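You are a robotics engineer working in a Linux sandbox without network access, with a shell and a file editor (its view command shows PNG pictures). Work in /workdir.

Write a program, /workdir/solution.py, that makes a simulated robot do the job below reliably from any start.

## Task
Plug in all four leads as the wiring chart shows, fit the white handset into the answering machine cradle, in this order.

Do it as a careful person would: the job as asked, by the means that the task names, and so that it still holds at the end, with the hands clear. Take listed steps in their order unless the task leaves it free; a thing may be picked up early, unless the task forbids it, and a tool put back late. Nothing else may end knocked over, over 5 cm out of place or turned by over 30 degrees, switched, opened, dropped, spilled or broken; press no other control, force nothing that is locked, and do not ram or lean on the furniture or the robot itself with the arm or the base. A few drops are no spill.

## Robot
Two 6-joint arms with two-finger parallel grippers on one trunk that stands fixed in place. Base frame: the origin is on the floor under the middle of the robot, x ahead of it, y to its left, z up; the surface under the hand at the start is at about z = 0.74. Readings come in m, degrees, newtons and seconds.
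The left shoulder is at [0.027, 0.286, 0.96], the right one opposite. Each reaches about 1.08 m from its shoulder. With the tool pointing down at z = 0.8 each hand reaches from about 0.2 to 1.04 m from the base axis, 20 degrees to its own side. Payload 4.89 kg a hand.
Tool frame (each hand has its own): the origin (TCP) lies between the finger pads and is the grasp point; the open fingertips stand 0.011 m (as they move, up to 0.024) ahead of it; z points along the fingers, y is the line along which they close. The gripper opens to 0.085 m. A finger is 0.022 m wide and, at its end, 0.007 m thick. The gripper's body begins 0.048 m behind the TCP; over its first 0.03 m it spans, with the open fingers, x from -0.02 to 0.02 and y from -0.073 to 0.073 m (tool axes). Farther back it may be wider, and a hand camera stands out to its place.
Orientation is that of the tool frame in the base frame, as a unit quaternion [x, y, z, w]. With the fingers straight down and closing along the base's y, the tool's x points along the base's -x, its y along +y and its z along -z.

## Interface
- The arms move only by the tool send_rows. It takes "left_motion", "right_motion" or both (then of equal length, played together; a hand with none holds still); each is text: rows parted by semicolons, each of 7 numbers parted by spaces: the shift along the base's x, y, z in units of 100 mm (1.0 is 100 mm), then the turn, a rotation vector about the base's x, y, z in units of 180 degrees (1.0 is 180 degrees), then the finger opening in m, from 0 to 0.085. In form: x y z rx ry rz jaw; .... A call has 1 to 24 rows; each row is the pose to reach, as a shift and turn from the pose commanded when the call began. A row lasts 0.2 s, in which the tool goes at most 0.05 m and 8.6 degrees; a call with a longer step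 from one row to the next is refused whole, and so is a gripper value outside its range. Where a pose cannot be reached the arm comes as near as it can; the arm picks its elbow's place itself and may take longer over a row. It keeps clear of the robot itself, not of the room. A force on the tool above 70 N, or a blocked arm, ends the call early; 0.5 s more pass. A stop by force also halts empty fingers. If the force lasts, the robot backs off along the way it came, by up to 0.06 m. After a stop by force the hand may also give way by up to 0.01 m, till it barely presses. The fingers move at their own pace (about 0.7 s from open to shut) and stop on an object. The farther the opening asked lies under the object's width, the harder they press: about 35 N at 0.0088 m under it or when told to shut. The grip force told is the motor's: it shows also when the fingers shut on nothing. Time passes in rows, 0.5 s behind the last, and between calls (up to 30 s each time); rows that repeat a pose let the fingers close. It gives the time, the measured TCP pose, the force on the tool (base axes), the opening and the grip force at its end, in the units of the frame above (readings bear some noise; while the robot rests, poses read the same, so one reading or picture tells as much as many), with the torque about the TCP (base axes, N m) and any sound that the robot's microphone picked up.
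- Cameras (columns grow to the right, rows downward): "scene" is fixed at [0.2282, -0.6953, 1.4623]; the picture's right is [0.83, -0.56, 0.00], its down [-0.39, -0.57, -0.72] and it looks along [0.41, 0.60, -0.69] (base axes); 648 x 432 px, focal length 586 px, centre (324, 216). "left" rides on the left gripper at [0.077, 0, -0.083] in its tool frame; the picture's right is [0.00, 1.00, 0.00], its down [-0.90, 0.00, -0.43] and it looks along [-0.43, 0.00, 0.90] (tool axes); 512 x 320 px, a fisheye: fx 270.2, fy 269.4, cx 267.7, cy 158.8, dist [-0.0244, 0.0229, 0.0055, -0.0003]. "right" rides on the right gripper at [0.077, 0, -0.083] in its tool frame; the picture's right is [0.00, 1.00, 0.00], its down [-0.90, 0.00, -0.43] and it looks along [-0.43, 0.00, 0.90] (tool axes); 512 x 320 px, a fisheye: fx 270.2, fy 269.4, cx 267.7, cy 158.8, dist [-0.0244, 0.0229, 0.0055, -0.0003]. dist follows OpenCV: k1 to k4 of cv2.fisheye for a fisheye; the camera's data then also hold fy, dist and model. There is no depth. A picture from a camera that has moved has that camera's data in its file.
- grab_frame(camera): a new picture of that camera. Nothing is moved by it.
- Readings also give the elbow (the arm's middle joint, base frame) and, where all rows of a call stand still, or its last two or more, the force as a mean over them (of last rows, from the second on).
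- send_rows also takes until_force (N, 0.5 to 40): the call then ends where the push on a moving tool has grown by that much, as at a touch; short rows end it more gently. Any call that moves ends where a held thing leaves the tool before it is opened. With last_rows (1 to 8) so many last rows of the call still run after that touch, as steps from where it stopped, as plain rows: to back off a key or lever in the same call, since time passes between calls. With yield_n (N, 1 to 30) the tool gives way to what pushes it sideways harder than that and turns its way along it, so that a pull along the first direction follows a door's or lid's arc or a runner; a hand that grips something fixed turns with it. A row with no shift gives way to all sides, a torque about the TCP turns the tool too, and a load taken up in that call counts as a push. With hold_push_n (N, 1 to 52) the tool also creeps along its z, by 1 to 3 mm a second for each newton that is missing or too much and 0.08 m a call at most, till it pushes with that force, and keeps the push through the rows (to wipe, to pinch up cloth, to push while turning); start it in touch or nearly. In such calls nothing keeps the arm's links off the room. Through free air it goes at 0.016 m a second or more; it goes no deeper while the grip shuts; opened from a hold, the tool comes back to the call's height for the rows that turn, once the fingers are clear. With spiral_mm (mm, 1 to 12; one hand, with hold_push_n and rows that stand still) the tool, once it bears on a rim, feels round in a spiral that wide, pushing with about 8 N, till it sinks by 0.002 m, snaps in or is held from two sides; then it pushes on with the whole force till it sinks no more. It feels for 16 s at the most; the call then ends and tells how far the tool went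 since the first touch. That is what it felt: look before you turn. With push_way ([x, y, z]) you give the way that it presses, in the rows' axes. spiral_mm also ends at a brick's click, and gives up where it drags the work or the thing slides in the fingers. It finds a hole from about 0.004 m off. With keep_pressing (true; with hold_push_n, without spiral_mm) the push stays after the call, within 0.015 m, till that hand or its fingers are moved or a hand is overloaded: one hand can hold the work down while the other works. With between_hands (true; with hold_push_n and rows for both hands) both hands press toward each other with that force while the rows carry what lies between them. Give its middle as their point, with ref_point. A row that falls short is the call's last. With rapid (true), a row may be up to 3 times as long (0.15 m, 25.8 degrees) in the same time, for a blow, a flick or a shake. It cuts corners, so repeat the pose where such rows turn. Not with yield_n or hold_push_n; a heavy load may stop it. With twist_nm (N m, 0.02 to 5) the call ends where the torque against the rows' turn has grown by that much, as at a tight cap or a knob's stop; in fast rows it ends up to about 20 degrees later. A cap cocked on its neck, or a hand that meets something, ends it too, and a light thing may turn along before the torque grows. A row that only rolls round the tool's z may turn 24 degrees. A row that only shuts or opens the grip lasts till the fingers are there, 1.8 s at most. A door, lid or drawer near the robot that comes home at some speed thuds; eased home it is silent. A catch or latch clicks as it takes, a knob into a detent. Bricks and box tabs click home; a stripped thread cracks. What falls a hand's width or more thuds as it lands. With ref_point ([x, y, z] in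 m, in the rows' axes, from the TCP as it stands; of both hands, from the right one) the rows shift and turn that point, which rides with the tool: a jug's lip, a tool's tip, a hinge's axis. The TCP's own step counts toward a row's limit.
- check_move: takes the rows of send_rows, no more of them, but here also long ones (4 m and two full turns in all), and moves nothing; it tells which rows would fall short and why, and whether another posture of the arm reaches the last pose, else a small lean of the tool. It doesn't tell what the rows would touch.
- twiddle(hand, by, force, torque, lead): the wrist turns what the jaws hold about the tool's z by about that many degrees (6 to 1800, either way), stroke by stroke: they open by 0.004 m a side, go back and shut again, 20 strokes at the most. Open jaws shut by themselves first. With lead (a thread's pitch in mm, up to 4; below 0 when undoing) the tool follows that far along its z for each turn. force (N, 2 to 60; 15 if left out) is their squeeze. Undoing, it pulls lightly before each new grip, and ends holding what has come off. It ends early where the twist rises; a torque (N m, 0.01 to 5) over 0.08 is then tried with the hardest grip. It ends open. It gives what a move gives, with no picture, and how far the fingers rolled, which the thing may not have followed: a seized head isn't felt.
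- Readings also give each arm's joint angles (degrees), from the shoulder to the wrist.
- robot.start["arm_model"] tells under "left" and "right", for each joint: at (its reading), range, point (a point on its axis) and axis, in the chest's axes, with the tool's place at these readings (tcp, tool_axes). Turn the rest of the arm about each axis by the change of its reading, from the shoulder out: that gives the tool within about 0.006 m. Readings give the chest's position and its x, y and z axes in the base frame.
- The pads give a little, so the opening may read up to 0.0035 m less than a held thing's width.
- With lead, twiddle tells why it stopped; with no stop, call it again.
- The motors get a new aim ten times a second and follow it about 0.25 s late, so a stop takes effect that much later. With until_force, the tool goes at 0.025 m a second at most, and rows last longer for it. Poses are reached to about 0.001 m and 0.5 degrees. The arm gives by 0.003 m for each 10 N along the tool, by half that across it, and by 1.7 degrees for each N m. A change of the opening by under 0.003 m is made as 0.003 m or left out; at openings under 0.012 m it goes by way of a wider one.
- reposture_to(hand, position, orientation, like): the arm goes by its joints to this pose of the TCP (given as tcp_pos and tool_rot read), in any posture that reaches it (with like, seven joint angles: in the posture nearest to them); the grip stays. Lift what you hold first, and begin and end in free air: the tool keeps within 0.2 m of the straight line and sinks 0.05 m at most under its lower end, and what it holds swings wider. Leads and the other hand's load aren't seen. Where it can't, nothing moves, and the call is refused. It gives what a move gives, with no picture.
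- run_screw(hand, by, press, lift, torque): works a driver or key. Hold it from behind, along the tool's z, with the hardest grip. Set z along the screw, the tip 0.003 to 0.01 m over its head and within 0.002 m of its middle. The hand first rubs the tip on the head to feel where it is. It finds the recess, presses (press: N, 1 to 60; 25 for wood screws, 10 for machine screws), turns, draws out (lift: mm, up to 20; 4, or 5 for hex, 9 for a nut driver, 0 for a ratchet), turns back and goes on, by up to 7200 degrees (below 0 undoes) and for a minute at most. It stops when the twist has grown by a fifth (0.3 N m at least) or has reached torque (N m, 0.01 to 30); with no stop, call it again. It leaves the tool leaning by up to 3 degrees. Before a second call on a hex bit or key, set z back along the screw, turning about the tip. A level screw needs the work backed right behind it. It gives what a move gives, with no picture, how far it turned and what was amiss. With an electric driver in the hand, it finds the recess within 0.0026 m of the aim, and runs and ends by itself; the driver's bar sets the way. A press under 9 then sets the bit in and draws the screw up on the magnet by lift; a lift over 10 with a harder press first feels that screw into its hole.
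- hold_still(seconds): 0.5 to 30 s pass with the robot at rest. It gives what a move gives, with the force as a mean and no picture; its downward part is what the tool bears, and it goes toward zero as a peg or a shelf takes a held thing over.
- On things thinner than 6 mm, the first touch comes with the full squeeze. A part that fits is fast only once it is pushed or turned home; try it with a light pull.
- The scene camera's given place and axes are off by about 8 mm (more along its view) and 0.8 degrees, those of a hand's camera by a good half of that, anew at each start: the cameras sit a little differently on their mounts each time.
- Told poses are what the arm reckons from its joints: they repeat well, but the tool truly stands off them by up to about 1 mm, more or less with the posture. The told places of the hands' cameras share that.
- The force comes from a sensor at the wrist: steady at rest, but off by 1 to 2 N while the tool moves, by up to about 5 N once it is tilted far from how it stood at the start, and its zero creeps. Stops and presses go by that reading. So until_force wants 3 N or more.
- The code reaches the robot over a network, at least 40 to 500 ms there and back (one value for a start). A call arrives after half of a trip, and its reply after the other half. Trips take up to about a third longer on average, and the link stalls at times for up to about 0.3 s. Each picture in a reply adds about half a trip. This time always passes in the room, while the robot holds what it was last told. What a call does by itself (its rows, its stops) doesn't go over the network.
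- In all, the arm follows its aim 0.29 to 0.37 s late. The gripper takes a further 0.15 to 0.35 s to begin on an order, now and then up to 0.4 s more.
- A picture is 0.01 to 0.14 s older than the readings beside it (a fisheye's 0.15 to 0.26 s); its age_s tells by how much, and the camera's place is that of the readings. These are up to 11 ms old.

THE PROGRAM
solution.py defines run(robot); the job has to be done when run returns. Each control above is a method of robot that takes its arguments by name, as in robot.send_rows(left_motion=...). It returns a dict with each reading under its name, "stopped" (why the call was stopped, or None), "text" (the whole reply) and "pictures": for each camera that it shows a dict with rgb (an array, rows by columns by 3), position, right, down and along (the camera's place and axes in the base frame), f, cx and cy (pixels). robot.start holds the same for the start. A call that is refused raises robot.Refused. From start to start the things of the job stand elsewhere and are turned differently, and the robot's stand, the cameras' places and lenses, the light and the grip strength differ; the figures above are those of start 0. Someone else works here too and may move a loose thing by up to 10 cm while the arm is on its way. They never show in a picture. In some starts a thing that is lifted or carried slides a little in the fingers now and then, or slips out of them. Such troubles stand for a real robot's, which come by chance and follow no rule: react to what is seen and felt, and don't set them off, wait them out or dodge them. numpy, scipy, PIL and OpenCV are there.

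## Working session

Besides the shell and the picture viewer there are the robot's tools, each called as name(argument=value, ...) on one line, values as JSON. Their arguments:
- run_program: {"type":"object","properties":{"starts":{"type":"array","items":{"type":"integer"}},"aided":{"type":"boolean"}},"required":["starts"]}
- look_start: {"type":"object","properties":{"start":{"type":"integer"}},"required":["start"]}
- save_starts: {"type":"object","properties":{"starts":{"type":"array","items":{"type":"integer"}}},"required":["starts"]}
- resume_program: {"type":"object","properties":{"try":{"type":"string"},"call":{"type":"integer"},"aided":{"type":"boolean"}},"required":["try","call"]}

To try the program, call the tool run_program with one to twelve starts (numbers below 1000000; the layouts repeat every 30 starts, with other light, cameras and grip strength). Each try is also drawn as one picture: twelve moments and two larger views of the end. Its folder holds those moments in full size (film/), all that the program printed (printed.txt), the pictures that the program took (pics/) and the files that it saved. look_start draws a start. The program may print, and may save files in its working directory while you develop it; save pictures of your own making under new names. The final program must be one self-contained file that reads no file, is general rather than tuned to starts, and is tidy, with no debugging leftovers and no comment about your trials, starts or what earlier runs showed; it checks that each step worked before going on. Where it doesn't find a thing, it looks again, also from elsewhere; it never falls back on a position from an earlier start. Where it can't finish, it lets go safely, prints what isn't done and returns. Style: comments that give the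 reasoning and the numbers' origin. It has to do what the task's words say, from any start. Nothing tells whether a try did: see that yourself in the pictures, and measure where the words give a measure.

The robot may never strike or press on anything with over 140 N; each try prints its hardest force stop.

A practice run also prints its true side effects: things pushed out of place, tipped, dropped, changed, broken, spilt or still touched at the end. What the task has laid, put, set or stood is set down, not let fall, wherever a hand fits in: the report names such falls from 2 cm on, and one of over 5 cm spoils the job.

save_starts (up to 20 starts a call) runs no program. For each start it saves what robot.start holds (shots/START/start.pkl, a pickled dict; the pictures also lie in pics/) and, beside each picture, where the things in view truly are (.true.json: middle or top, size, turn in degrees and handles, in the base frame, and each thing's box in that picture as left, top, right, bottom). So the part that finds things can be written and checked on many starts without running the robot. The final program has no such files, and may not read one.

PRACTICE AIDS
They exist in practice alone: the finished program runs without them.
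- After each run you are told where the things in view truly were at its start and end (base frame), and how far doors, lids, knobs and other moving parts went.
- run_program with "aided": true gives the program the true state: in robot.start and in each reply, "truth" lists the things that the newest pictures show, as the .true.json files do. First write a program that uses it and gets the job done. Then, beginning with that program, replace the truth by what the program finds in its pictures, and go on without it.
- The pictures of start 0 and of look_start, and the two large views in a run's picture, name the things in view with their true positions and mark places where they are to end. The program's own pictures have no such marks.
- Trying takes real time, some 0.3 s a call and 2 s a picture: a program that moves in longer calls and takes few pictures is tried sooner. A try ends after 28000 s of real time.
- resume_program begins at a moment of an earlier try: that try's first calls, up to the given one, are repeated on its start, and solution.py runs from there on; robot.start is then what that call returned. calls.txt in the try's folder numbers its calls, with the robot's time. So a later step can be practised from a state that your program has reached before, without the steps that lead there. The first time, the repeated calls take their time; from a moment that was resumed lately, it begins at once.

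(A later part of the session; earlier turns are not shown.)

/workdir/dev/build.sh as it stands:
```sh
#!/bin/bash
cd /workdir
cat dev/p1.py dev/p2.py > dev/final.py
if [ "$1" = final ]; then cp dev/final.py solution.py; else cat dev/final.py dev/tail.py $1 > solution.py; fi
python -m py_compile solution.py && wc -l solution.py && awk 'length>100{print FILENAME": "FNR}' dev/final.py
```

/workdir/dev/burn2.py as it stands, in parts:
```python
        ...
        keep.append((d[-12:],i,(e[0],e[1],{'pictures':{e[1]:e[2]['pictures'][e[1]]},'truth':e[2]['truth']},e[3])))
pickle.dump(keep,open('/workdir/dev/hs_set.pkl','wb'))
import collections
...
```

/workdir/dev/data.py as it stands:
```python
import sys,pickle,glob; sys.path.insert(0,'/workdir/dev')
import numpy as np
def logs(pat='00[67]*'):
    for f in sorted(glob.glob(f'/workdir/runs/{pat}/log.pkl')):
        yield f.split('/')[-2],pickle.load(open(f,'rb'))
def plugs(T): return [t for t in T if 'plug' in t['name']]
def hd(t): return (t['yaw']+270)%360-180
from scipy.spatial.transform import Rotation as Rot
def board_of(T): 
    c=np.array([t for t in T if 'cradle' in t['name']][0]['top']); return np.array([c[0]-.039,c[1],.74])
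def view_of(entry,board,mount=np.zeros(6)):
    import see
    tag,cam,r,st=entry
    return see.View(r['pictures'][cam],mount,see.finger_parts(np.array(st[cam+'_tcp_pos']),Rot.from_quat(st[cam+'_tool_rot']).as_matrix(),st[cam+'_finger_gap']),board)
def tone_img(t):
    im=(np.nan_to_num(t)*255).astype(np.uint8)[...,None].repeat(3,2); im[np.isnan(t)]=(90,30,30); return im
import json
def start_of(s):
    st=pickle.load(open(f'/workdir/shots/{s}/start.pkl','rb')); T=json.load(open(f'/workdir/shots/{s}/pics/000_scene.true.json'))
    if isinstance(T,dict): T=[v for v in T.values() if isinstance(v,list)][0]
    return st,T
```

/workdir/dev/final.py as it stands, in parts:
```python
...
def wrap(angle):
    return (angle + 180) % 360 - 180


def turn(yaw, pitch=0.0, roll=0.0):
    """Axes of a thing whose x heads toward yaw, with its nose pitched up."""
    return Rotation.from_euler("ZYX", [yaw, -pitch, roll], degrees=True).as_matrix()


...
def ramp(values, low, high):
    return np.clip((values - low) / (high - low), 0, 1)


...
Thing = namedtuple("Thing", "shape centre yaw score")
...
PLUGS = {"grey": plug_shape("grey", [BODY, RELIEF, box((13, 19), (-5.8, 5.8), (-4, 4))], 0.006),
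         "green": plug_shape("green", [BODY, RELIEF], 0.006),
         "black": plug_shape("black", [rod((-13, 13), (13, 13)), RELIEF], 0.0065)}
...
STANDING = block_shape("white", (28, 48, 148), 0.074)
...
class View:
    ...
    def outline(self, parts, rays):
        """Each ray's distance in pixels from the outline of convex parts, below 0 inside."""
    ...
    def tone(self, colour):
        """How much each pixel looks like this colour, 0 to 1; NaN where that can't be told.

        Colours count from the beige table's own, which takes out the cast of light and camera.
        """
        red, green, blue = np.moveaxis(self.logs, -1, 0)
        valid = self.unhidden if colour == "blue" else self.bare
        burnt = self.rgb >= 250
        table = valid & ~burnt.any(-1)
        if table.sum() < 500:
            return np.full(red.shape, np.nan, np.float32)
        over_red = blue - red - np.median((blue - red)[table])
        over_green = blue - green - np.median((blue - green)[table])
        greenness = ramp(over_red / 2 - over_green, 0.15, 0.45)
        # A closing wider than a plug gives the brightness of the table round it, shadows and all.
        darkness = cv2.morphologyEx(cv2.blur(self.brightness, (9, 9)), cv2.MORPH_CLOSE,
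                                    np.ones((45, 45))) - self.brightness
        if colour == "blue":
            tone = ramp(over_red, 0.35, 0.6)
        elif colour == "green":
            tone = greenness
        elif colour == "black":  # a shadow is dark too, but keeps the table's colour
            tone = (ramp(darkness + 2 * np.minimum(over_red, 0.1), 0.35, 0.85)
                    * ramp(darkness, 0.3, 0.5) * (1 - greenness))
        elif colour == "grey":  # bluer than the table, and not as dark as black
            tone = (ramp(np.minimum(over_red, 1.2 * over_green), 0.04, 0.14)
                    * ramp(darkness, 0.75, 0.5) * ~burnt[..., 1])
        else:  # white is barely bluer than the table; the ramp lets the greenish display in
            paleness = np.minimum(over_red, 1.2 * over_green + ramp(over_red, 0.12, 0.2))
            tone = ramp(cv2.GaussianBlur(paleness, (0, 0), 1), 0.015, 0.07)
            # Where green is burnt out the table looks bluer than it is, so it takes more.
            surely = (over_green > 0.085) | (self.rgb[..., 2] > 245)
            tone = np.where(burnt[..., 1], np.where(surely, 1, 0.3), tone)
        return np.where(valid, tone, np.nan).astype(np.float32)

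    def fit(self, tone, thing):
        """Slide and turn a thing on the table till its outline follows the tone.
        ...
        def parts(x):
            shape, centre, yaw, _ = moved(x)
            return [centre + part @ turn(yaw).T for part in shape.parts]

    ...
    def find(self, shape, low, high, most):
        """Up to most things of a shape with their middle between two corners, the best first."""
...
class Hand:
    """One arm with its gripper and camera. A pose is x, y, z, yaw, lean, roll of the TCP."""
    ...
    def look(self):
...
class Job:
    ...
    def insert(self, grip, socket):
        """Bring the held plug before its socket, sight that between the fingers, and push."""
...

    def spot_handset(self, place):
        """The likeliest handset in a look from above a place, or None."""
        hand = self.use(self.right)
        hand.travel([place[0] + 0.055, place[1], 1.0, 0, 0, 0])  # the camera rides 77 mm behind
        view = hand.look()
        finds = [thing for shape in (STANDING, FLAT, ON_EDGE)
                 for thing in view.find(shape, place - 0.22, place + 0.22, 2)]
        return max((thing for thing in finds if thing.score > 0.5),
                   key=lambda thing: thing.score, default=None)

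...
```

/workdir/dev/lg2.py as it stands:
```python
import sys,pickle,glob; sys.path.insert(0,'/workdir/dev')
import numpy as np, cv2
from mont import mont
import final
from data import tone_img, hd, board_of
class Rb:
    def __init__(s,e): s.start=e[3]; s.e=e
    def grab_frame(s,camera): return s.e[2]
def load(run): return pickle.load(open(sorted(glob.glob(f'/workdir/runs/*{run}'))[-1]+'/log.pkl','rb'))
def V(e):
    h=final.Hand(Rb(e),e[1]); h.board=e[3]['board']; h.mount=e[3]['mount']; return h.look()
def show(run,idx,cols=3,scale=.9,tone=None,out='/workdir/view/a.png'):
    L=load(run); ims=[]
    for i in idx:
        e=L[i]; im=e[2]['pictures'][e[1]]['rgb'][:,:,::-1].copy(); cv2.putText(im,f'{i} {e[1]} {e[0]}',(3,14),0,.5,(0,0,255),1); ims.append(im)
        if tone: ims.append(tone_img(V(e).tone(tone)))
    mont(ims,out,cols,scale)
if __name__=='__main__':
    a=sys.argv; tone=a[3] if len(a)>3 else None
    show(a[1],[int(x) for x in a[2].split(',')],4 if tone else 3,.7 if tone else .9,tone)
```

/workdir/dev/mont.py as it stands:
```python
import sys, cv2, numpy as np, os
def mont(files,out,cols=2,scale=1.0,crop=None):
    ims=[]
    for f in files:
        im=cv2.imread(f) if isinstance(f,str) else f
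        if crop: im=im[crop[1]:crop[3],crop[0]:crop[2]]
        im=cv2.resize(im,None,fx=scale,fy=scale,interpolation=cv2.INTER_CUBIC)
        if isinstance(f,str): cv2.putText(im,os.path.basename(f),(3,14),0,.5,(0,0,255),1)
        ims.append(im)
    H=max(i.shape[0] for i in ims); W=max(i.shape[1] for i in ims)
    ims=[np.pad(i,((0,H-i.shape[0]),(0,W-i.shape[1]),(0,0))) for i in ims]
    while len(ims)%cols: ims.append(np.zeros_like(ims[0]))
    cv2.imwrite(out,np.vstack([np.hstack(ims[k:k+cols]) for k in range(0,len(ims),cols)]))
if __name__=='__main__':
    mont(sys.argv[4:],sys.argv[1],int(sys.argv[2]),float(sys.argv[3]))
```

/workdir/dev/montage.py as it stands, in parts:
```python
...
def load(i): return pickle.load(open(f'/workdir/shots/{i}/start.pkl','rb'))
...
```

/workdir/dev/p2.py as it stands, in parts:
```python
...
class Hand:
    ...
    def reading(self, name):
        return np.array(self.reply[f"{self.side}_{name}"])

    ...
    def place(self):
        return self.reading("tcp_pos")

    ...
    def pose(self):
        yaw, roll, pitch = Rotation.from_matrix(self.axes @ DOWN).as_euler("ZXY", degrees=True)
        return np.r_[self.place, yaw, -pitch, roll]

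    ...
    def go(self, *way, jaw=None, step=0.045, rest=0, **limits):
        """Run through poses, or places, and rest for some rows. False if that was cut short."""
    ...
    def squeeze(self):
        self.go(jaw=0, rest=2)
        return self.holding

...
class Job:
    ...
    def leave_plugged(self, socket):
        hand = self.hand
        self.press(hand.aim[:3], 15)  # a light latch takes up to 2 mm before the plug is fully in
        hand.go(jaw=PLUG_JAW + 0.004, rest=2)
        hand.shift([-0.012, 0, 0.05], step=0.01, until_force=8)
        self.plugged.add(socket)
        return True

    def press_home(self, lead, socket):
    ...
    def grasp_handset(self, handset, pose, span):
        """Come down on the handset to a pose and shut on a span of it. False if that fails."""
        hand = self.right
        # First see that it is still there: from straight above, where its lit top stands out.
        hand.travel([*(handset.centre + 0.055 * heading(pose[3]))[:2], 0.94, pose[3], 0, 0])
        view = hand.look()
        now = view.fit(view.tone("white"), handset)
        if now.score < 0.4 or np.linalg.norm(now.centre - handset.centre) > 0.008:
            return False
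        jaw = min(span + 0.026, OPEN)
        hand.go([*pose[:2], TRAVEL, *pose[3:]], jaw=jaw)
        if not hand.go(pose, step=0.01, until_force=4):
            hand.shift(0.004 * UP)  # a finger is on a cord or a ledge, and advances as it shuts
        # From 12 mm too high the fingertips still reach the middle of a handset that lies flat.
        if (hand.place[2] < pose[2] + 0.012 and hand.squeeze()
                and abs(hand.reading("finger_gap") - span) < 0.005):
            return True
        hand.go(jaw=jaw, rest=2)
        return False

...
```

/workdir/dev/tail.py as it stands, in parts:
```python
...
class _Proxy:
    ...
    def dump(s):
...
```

```bash
cd /workdir; cp dev/final.py dev/final_old.py; python - <<'E'
s=open('dev/p1.py').read()
old=s[s.index("        burnt = self.rgb >= 250"):s.index("        greenness = ramp(")]
new='''        burnt = self.rgb >= 250
        if (valid & ~burnt.any(-1)).sum() < 500:
            return np.full(red.shape, np.nan, np.float32)
        over_red, over_green = [
            blue - other - np.median((blue - other)[valid & ~burnt[..., k] & ~burnt[..., 2]])
            for k, other in enumerate((red, green))]
'''
s=s.replace(old,new)
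old=s[s.index("            paleness = np.minimum(over_red"):s.index("        return np.where(valid, tone, np.nan)")]
new='''            display = ramp(over_red, 0.12, 0.2) * ~burnt[..., 0]
            paleness = np.minimum(over_red, 1.2 * over_green + display)
            tone = ramp(cv2.GaussianBlur(paleness, (0, 0), 1), 0.015, 0.07)
            # Where green is burnt out the table looks bluer than it is: there white also has to
            # outshine nearly all of the table, or be burnt out altogether.
            surely = (over_green > 0.085) & (blue > np.percentile(blue[valid], 85) + 0.1)
            tone = np.where(burnt[..., 1], np.where(surely | burnt[..., 2], 1, 0.2), tone)
'''
s=s.replace(old,new)
open('dev/p1.py','w').write(s)
E
dev/build.sh
python - <<'E'
import pickle
K=pickle.load(open('/workdir/dev/hs_set.pkl','rb'))
# keep two to three looks per run, all of 248
import collections
n=collections.Counter(); out=[]
for r,i,e in K:
    t=[t for t in e[2]['truth'] if 'handset' in t['name']][0]
    if t['tilt']>5: continue
    n[r,e[0]]+=1
    if n[r,e[0]]<=(2 if e[0]=='spot_handset' else 1) or '248' in r: out.append((r,i,e))
pickle.dump(out,open('/workdir/dev/hs_set.pkl','wb')); print(len(out))
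E
cat > dev/burn3.py <<'E'
import sys; sys.path.insert(0,'/workdir/dev')
import pickle, numpy as np, importlib, copy
from data import hd
M=importlib.import_module(sys.argv[1]); np.set_printoptions(precision=2,suppress=True,linewidth=200)
class Rb:
    def __init__(s,e): s.start=e[3]; s.e=e
    def grab_frame(s,camera): return s.e[2]
def V(e):
    h=M.Hand(Rb(e),e[1]); h.board=e[3]['board']; h.mount=e[3]['mount']; return h.look()
K=pickle.load(open('/workdir/dev/hs_set.pkl','rb'))
for target in [float(x) for x in sys.argv[2:]]:
    A=[]; bad=[]
    for r,i,e in K:
        v=V(e); t=[t for t in e[2]['truth'] if 'handset' in t['name']][0]; c=np.array(t['centre'])
        if np.linalg.norm((v.place-c)[:2])>.06: continue
        if target:
            g=target/np.median(v.rgb[v.bare].max(1)) if '248' not in r else 1
            v.rgb=np.clip(v.rgb*g,0,255).astype(np.uint8)
        if e[0]=='spot_handset':
            fs=[x for sh in (M.STANDING,M.FLAT,M.ON_EDGE) for x in v.find(sh,c-.22,c+.22,2)]
            f=max(fs,key=lambda x:x.score,default=None)
        else: f=v.fit(v.tone('white'),M.Thing(M.STANDING,c,hd(t),0))
        ok=f is not None and f.shape is M.STANDING and f.score>.5 and np.linalg.norm((f.centre-c)[:2])<.004
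        if ok: A.append([f.score,*((f.centre-c)[:2]*1000),(f.yaw-hd(t)+90)%180-90])
        else: bad.append((r[-6:],i,e[0][0],round(float(f.score),2) if f else None))
        if '248' in r and not target: print('  248',i,f and round(f.score,2),end=';')
    A=np.array(A); print('\n',sys.argv[1],target,'ok',len(A),'bad',len(bad),'score p5/50',np.percentile(A[:,0],[5,50]),'sd',A[:,1:].std(0),bad[:6])
E
(python dev/burn3.py final_old 0 260 290 > /tmp/o.txt &  python dev/burn3.py final 0 260 290 > /tmp/n.txt; wait); cat /tmp/o.txt /tmp/n.txt
```

```text
1211 solution.py
241
  248 16 0.66;  248 18 0.22;  248 19 0.63;  248 20 0.16;
 final_old 0.0 ok 133 bad 8 score p5/50 [0.81 0.97] sd [1.11 0.71 0.54] [('tart75', 16, 's', 0.69), ('art127', 16, 's', 0.75), ('art135', 16, 's', 0.85), ('art195', 16, 's', None), ('art195', 16, 's', None), ('art241', 18, 'g', 0.35)]

 final_old 260.0 ok 90 bad 51 score p5/50 [0.62 0.82] sd [1.2  0.71 0.9 ] [('tart59', 16, 's', 0.97), ('tart61', 15, 's', 0.33), ('tart61', 16, 's', 0.37), ('tart72', 18, 'g', 0.12), ('tart74', 18, 'g', 0.24), ('tart75', 16, 's', 0.72)]

 final_old 290.0 ok 13 bad 128 score p5/50 [0.64 0.68] sd [1.26 0.72 2.19] [('tart58', 16, 's', 0.03), ('tart59', 16, 's', 0.81), ('tart60', 15, 's', 0.08), ('tart60', 16, 's', 0.04), ('tart61', 15, 's', 0.4), ('tart61', 16, 's', 0.36)]
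  248 16 0.87;  248 18 0.76;  248 19 0.86;  248 20 0.8;
 final 0.0 ok 135 bad 6 score p5/50 [0.81 0.97] sd [1.09 0.7  0.55] [('tart75', 16, 's', 0.77), ('art127', 16, 's', 0.71), ('art135', 16, 's', 0.85), ('art195', 16, 's', None), ('art195', 16, 's', None), ('art241', 18, 'g', 0.35)]

 final 260.0 ok 126 bad 15 score p5/50 [0.65 0.88] sd [1.08 0.8  0.68] [('tart60', 15, 's', 0.66), ('tart75', 16, 's', 0.79), ('tart81', 16, 's', 0.21), ('tart87', 18, 'g', 0.28), ('tart94', 18, 'g', 0.32), ('art124', 18, 'g', 0.16)]

 final 290.0 ok 96 bad 45 score p5/50 [0.66 0.79] sd [1.15 0.86 1.08] [('tart70', 16, 's', 0.05), ('tart72', 18, 'g', 0.03), ('tart75', 16, 's', 0.66), ('tart76', 18, 'g', -0.03), ('tart77', 18, 'g', 0.21), ('tart80', 21, 'g', 0.47)]
```

```bash
cd /workdir; cat > dev/burn4.py <<'E'
import sys; sys.path.insert(0,'/workdir/dev')
sys.argv=[sys.argv[0],'final']+sys.argv[1:]; a=sys.argv[2:]; sys.argv=sys.argv[:2]
from burn3 import *
from data import tone_img
from mont import mont
import collections
g=collections.defaultdict(list); ims=[]
for r,i,e in K:
    v=V(e); g[r[-3:]].append(np.median(v.rgb[v.bare],0))
    for w in a:
        n,k,gain=w.split(':')
        if r.endswith('t'+n) and i==int(k):
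            if float(gain): v.rgb=np.clip(v.rgb*(float(gain)/np.median(v.rgb[v.bare].max(1))),0,255).astype(np.uint8)
            ims+=[v.rgb[:,:,::-1],tone_img(v.tone('white'))]
G=np.array([np.max(x,0) for x in g.values()]); print(np.sort(G[:,1]).astype(int)); print(np.sort(G[:,2]).astype(int))
mont(ims,'/workdir/view/a.png',4,.7)
E
python dev/burn4.py 75:16:0 127:16:0 135:16:0 195:16:0 241:18:0 81:16:260 87:18:260
```

```text
[124 142 148 154 155 156 159 159 159 159 159 160 160 161 162 164 165 166 166 168 169 169 171 171 171 173 175 176 176 177 178 181 182 182 183 183 185 185 186 187 188 188 188 189 190 191 193 194 194
 198 198 198 199 200 200 201 203 204 204 204 205 205 205 209 210 210 210 214 215 219 220 221 222 223 232 254]
[102 120 120 124 125 127 129 130 132 133 133 133 134 134 134 136 137 137 137 140 141 143 143 143 144 147 148 148 149 151 151 151 151 152 153 154 155 156 156 156 157 157 158 159 160 161 161 162 162
 163 163 163 164 164 166 166 166 166 167 168 170 170 171 173 174 175 175 178 179 180 182 190 191 196 199 221]
```

View /workdir/view/a.png

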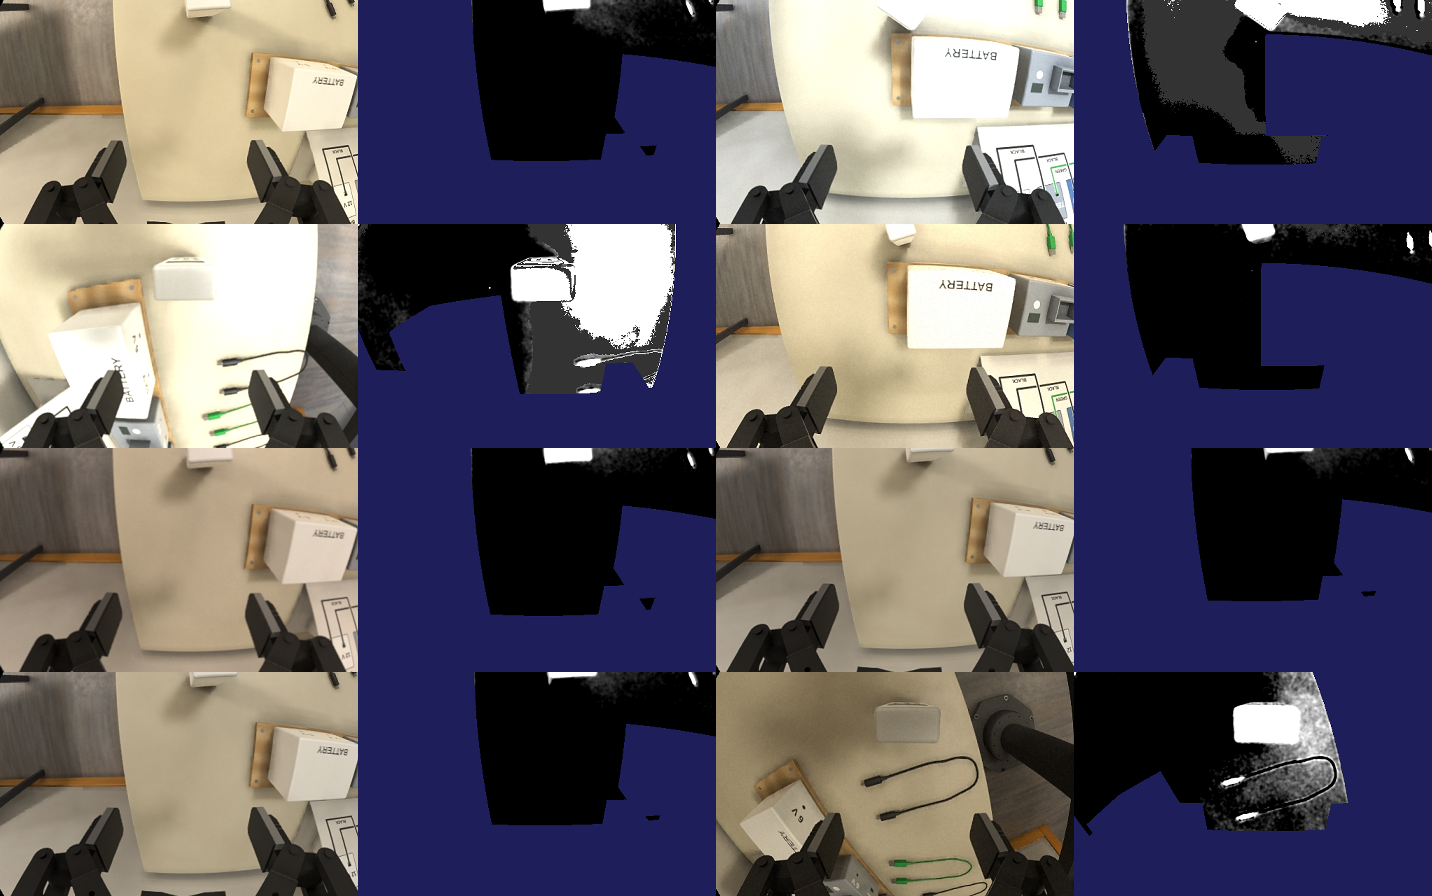

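```bash
cd /workdir; grep -n "grasp_handset \|  T .*whi\|DROP" runs/025_start241/trace.txt | grep -v " c[0-9]" | cut -c1-140 | head; cat > dev/burn5.py <<'E'
import sys; sys.path.insert(0,'/workdir/dev')
sys.argv=[sys.argv[0],'final']
from burn3 import *
import cv2
from mont import mont
S=[]; ims=[]
for r,i,e in K:
    if e[0]!='grasp_handset': continue
    v=V(e); t=[t for t in e[2]['truth'] if 'handset' in t['name']][0]; c=np.array(t['centre'])
    if np.linalg.norm((v.place-c)[:2])>.06: continue
    tone=v.tone('white'); f=v.fit(tone,M.Thing(M.STANDING,c,hd(t),0))
    d=v.outline([c+M.STANDING.parts[0]@M.turn(hd(t)).T],v.rays)
    red,green,blue=np.moveaxis(v.logs,-1,0)
    ins,out=d<-2,(d>3)&(d<12)&v.bare
    S.append((round(float(f.score),2),r[-3:],np.round((f.centre-c)[:2]*1000,1),'in/out',round(float(np.nanmean(tone[ins])),2),round(float(np.nanmean(tone[out])),2),'dBR,dBG',[round(float(np.median((blue-o)[ins])-np.median((blue-o)[out])),3) for o in (red,green)]))
for s in sorted(S,key=lambda s:s[0])[:8]: print(s)
print(len(S))
E
python dev/burn5.py
```

```text
1:      T T gre(-0.107,0.456,0.746,-1,90) gre(-0.108,0.384,0.746,-1,90) grn(-0.056,0.052,0.746,-21,90) grn(-0.082,-0.015,0.746,-21,90) bla(-
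59:>> grasp_handset [stand(-0.2098,-0.2997,68,s0.94),[0.4806,-0.3503,0.87,67.86,0,0],0.048]
65:<< grasp_handset True
73:      T whi(-0.122,-0.460,0.814,0,0)
467:>> grasp_handset [stand(-0.1212,-0.4598,-0,s0.98),[0.5642,-0.5104,0.872,-0.002748,25,0],0.048]
473:<< grasp_handset True
476:DROP 1.4809358494859999
486:      T bla(-0.015,0.124,0.788,0,92) bla(-0.016,-0.235,0.787,-1,94) whi(-0.177,-0.327,0.754,51,90)
503:>> grasp_handset [flat(-0.1761,-0.3265,51,s0.99),[0.5142,-0.3771,0.763,51.47,0,0],0.048]
509:<< grasp_handset True
(0.35, '241', array([-1.8,  5.3]), 'in/out', 0.99, 0.3, 'dBR,dBG', [0.099, 0.077])
(0.74, '184', array([-2. , -0.8]), 'in/out', 0.96, 0.23, 'dBR,dBG', [0.127, 0.092])
(0.75, '122', array([-0.1,  0.8]), 'in/out', 0.8, 0.02, 'dBR,dBG', [0.065, 0.052])
(0.75, '122', array([-0.3,  0.9]), 'in/out', 0.79, 0.02, 'dBR,dBG', [0.064, 0.052])
(0.76, '248', array([-1.6,  0.5]), 'in/out', 0.85, 0.09, 'dBR,dBG', [0.097, 0.072])
(0.81, 't92', array([-0.2,  0.7]), 'in/out', 0.91, 0.07, 'dBR,dBG', [0.071, 0.054])
(0.81, '120', array([-2.3, -0.3]), 'in/out', 0.95, 0.16, 'dBR,dBG', [0.115, 0.087])
(0.81, '192', array([-2.7, -0.3]), 'in/out', 0.92, 0.16, 'dBR,dBG', [0.103, 0.075])
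71
```

```bash
cd /workdir; sed -i 's/if now.score < 0.4 or/if now.score < 0.25 or/' dev/p2.py; dev/build.sh; cat > dev/mkplugset.py <<'E'
import sys; sys.path.insert(0,'/workdir/dev')
from lg2 import *
keep=[]; seen=set()
for d in sorted(glob.glob('/workdir/runs/*'),reverse=True):
    if not glob.glob(d+'/log.pkl') or d[-3:] in seen: continue
    try: L=load(d.split('/')[-1])
    except Exception: continue
    if not L or 'mount' not in L[0][3] or L[0][0]!='find_board' or 'truth' not in L[0][2]: continue
    seen.add(d[-3:])
    idx=[i for i,e in enumerate(L) if e[0]=='loose_plugs'][:1]+[i for i,e in enumerate(L) if e[0]=='look_again'][:2]
    for i in idx:
        e=L[i]; keep.append((d[-12:],i,(e[0],e[1],{'pictures':{e[1]:e[2]['pictures'][e[1]]},'truth':e[2]['truth']},e[3])))
pickle.dump(keep,open('/workdir/dev/grey_set.pkl','wb')); print(len(keep),len(seen))
E
python dev/mkplugset.py
cat > dev/burn6.py <<'E'
import sys; sys.path.insert(0,'/workdir/dev')
import pickle, numpy as np, importlib
from data import hd, tone_img
from mont import mont
M=importlib.import_module(sys.argv[1]); np.set_printoptions(precision=2,suppress=True,linewidth=200)
class Rb:
    def __init__(s,e): s.start=e[3]; s.e=e
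    def grab_frame(s,camera): return s.e[2]
def V(e):
    h=M.Hand(Rb(e),e[1]); h.board=e[3]['board']; h.mount=e[3]['mount']; return h.look()
K=pickle.load(open('/workdir/dev/grey_set.pkl','rb')); ims=[]
for target in [float(x) for x in sys.argv[2:]]:
    A=[]; bad=[]; gain={}
    for r,i,e in K:
        v=V(e); T=[t for t in e[2]['truth'] if t['name']=='grey plug']
        if not T: continue
        t=min(T,key=lambda t:np.linalg.norm(np.array(t['centre'])-e[3][e[1]+'_tcp_pos'])); c=np.array(t['centre'])
        if target:
            g=gain.setdefault(r,target/np.median(v.rgb[v.bare][:,1]))
            v.rgb=np.clip(v.rgb*g,0,255).astype(np.uint8)
        fs=v.find(M.PLUGS['grey'],c-.03,c+.03,2); f=fs[0] if fs else None
        ok=f is not None and f.score>.6 and np.linalg.norm((f.centre-c)[:2])<.004 and abs(M.wrap(f.yaw-hd(t)))<15
        if ok: A.append([f.score,*((f.centre-c)[:2]*1000),M.wrap(f.yaw-hd(t))])
        else:
            bad.append((r[-6:],i,e[0][:4],round(float(f.score),2) if f else None))
            if target: ims+=[v.rgb[:,:,::-1],tone_img(v.tone('grey'))]
    A=np.array(A); print(sys.argv[1],target,'ok',len(A),'bad',len(bad),'score p5/50',np.percentile(A[:,0],[5,50]),'sd',A[:,1:].std(0),bad[:6])
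if ims and sys.argv[1]=='final': mont(ims[:16],'/workdir/view/a.png',4,.7)
E
(python dev/burn6.py final_old 0 235 255 > /tmp/o.txt &  python dev/burn6.py final 0 235 255 > /tmp/n.txt; wait); cat /tmp/o.txt /tmp/n.txt
```

```text
1211 solution.py
228 76
final_old 0.0 ok 228 bad 0 score p5/50 [0.85 0.92] sd [1.18 0.77 0.52] []
final_old 235.0 ok 228 bad 0 score p5/50 [0.84 0.91] sd [1.29 0.72 0.56] []
final_old 255.0 ok 227 bad 1 score p5/50 [0.79 0.89] sd [1.24 0.71 0.61] [('tart94', 24, 'look', 0.86)]
final 0.0 ok 228 bad 0 score p5/50 [0.85 0.92] sd [1.18 0.77 0.52] []
final 235.0 ok 228 bad 0 score p5/50 [0.86 0.92] sd [1.27 0.75 0.56] []
final 255.0 ok 228 bad 0 score p5/50 [0.85 0.92] sd [1.29 0.73 0.57] []
```

```bash
cd /workdir; n=$(grep -n DROP runs/025_start243/trace.txt | head -1 | cut -d: -f1); tail -n +$n runs/025_start243/trace.txt | grep -A9 ">> grasp_handset" | grep -v pic | cut -c1-150 | sed -n '1,18p'; echo ...; tail -n +$n runs/025_start243/trace.txt | grep  "<< grasp_handset\|  T .*whi" | cut -c1-100 | uniq -c | tail -12;  tail -n +$n runs/025_start243/trace.txt | grep -B8 "<< grasp_handset True" | head -9 | cut -c1-150
```

```text
>> grasp_handset [flat(-0.0923,-0.0731,75,s0.78),[0.6324,-0.01769,0.763,74.55,0,0],0.048]
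    c288 t573.1 r grasp_handset [-0.0779 -0.0208  0.9406] 74 -0 F [-0.6, -0.7, 0.0] gap 0.0848 
    c290 t574.4 r grasp_handset [-0.0925 -0.0727  0.9302] 74 -0 F [0.0, -0.5, -0.2] gap 0.074 
    c291 t581.9 r grasp_handset [-0.092  -0.0731  0.7627] 74 -0 F [0.2, -0.6, 0.6] gap 0.074 
    c292 t584.4 r grasp_handset [-0.0921 -0.0731  0.7627] 74 -0 F [0.2, -0.7, 0.5] gap 0.0547 
    c293 t585.9 r grasp_handset [-0.0921 -0.0731  0.7627] 74 -0 F [0.1, -0.4, 0.8] gap 0.0749 
<< grasp_handset False
<< stand_up None
>> find_handset []
--
>> grasp_handset [flat(-0.0924,-0.0733,75,s0.80),[0.6323,-0.0179,0.763,74.59,0,0],0.048]
    c310 t610.0 r grasp_handset [-0.0782 -0.0203  0.9402] 75 -0 F [-0.4, -1.0, -0.3] gap 0.0851 
    c312 t612.1 r grasp_handset [-0.0926 -0.0732  0.9298] 75 -0 F [0.0, -0.5, 0.4] gap 0.0743 
    c313 t619.5 r grasp_handset [-0.0922 -0.0726  0.7635] 75 -0 F [0.0, -1.0, 0.5] gap 0.0743 
    c314 t622.0 r grasp_handset [-0.0922 -0.0726  0.7635] 75 -0 F [-0.4, -0.2, 1.0] gap 0.0547 
    c315 t623.6 r grasp_handset [-0.0922 -0.0726  0.7635] 75 -0 F [-0.1, -0.8, 0.7] gap 0.0749 
<< grasp_handset False
<< stand_up None
...
      1       T grn(-0.013,0.012,0.788,0,91) whi(-0.105,-0.078,0.766,78,86)
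      1 << grasp_handset False
      1       T bla(-0.015,-0.052,0.787,0,93) whi(-0.106,-0.078,0.765,80,85)
      1 << grasp_handset True
      1       T whi(-0.202,-0.422,0.754,90,90)
      1 << grasp_handset True
      1       T whi(-0.112,-0.460,0.814,0,0)
      1 << grasp_handset True
      1       T whi(-0.112,-0.461,0.814,0,0)
      1       T whi(-0.057,0.000,0.939,1,0)
      1       T whi(0.039,0.000,0.942,0,0)
      1       T whi(0.039,0.000,0.898,0,0)
<< shows_display True
<< shows_display False
>> grasp_handset [flat(-0.1064,-0.0774,80,s0.96),[0.6183,-0.02193,0.763,80.26,0,0],0.048]
    c713 t1312.8 r grasp_handset [-0.0967 -0.023   0.9405] 80 -0 F [-1.2, -0.4, 0.4] gap 0.0851 
    c714 pic245 grasp_handset
    c715 t1314.9 r grasp_handset [-0.1063 -0.0776  0.93  ] 80 -0 F [-0.9, -0.1, 0.3] gap 0.0743 
    c716 t1322.3 r grasp_handset [-0.1062 -0.0768  0.7635] 80 -0 F [-0.6, -0.1, 0.5] gap 0.0743 
    c717 t1324.8 r grasp_handset [-0.1065 -0.0773  0.7636] 80 0 F [0.7, -1.5, 0.7] gap 0.0527 
<< grasp_handset True
```

```bash
cd /workdir; python - <<'E'
s=open('dev/p2.py').read()
old=s[s.index("        # From 12 mm too high the fingertips"):s.index("            return True\n        hand.go(jaw=jaw, rest=2)")]
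new='''        # From 12 mm too high the fingertips still reach the middle of a handset that lies flat;
        # one that lies tilted on a cord spans up to its diagonal, 8 mm more.
        if (hand.place[2] < pose[2] + 0.012 and hand.squeeze()
                and -0.004 < hand.reading("finger_gap") - span < 0.008):
'''
s=s.replace(old,new)
open('dev/p2.py','w').write(s)
E
dev/build.sh
```

```text
1212 solution.py
```

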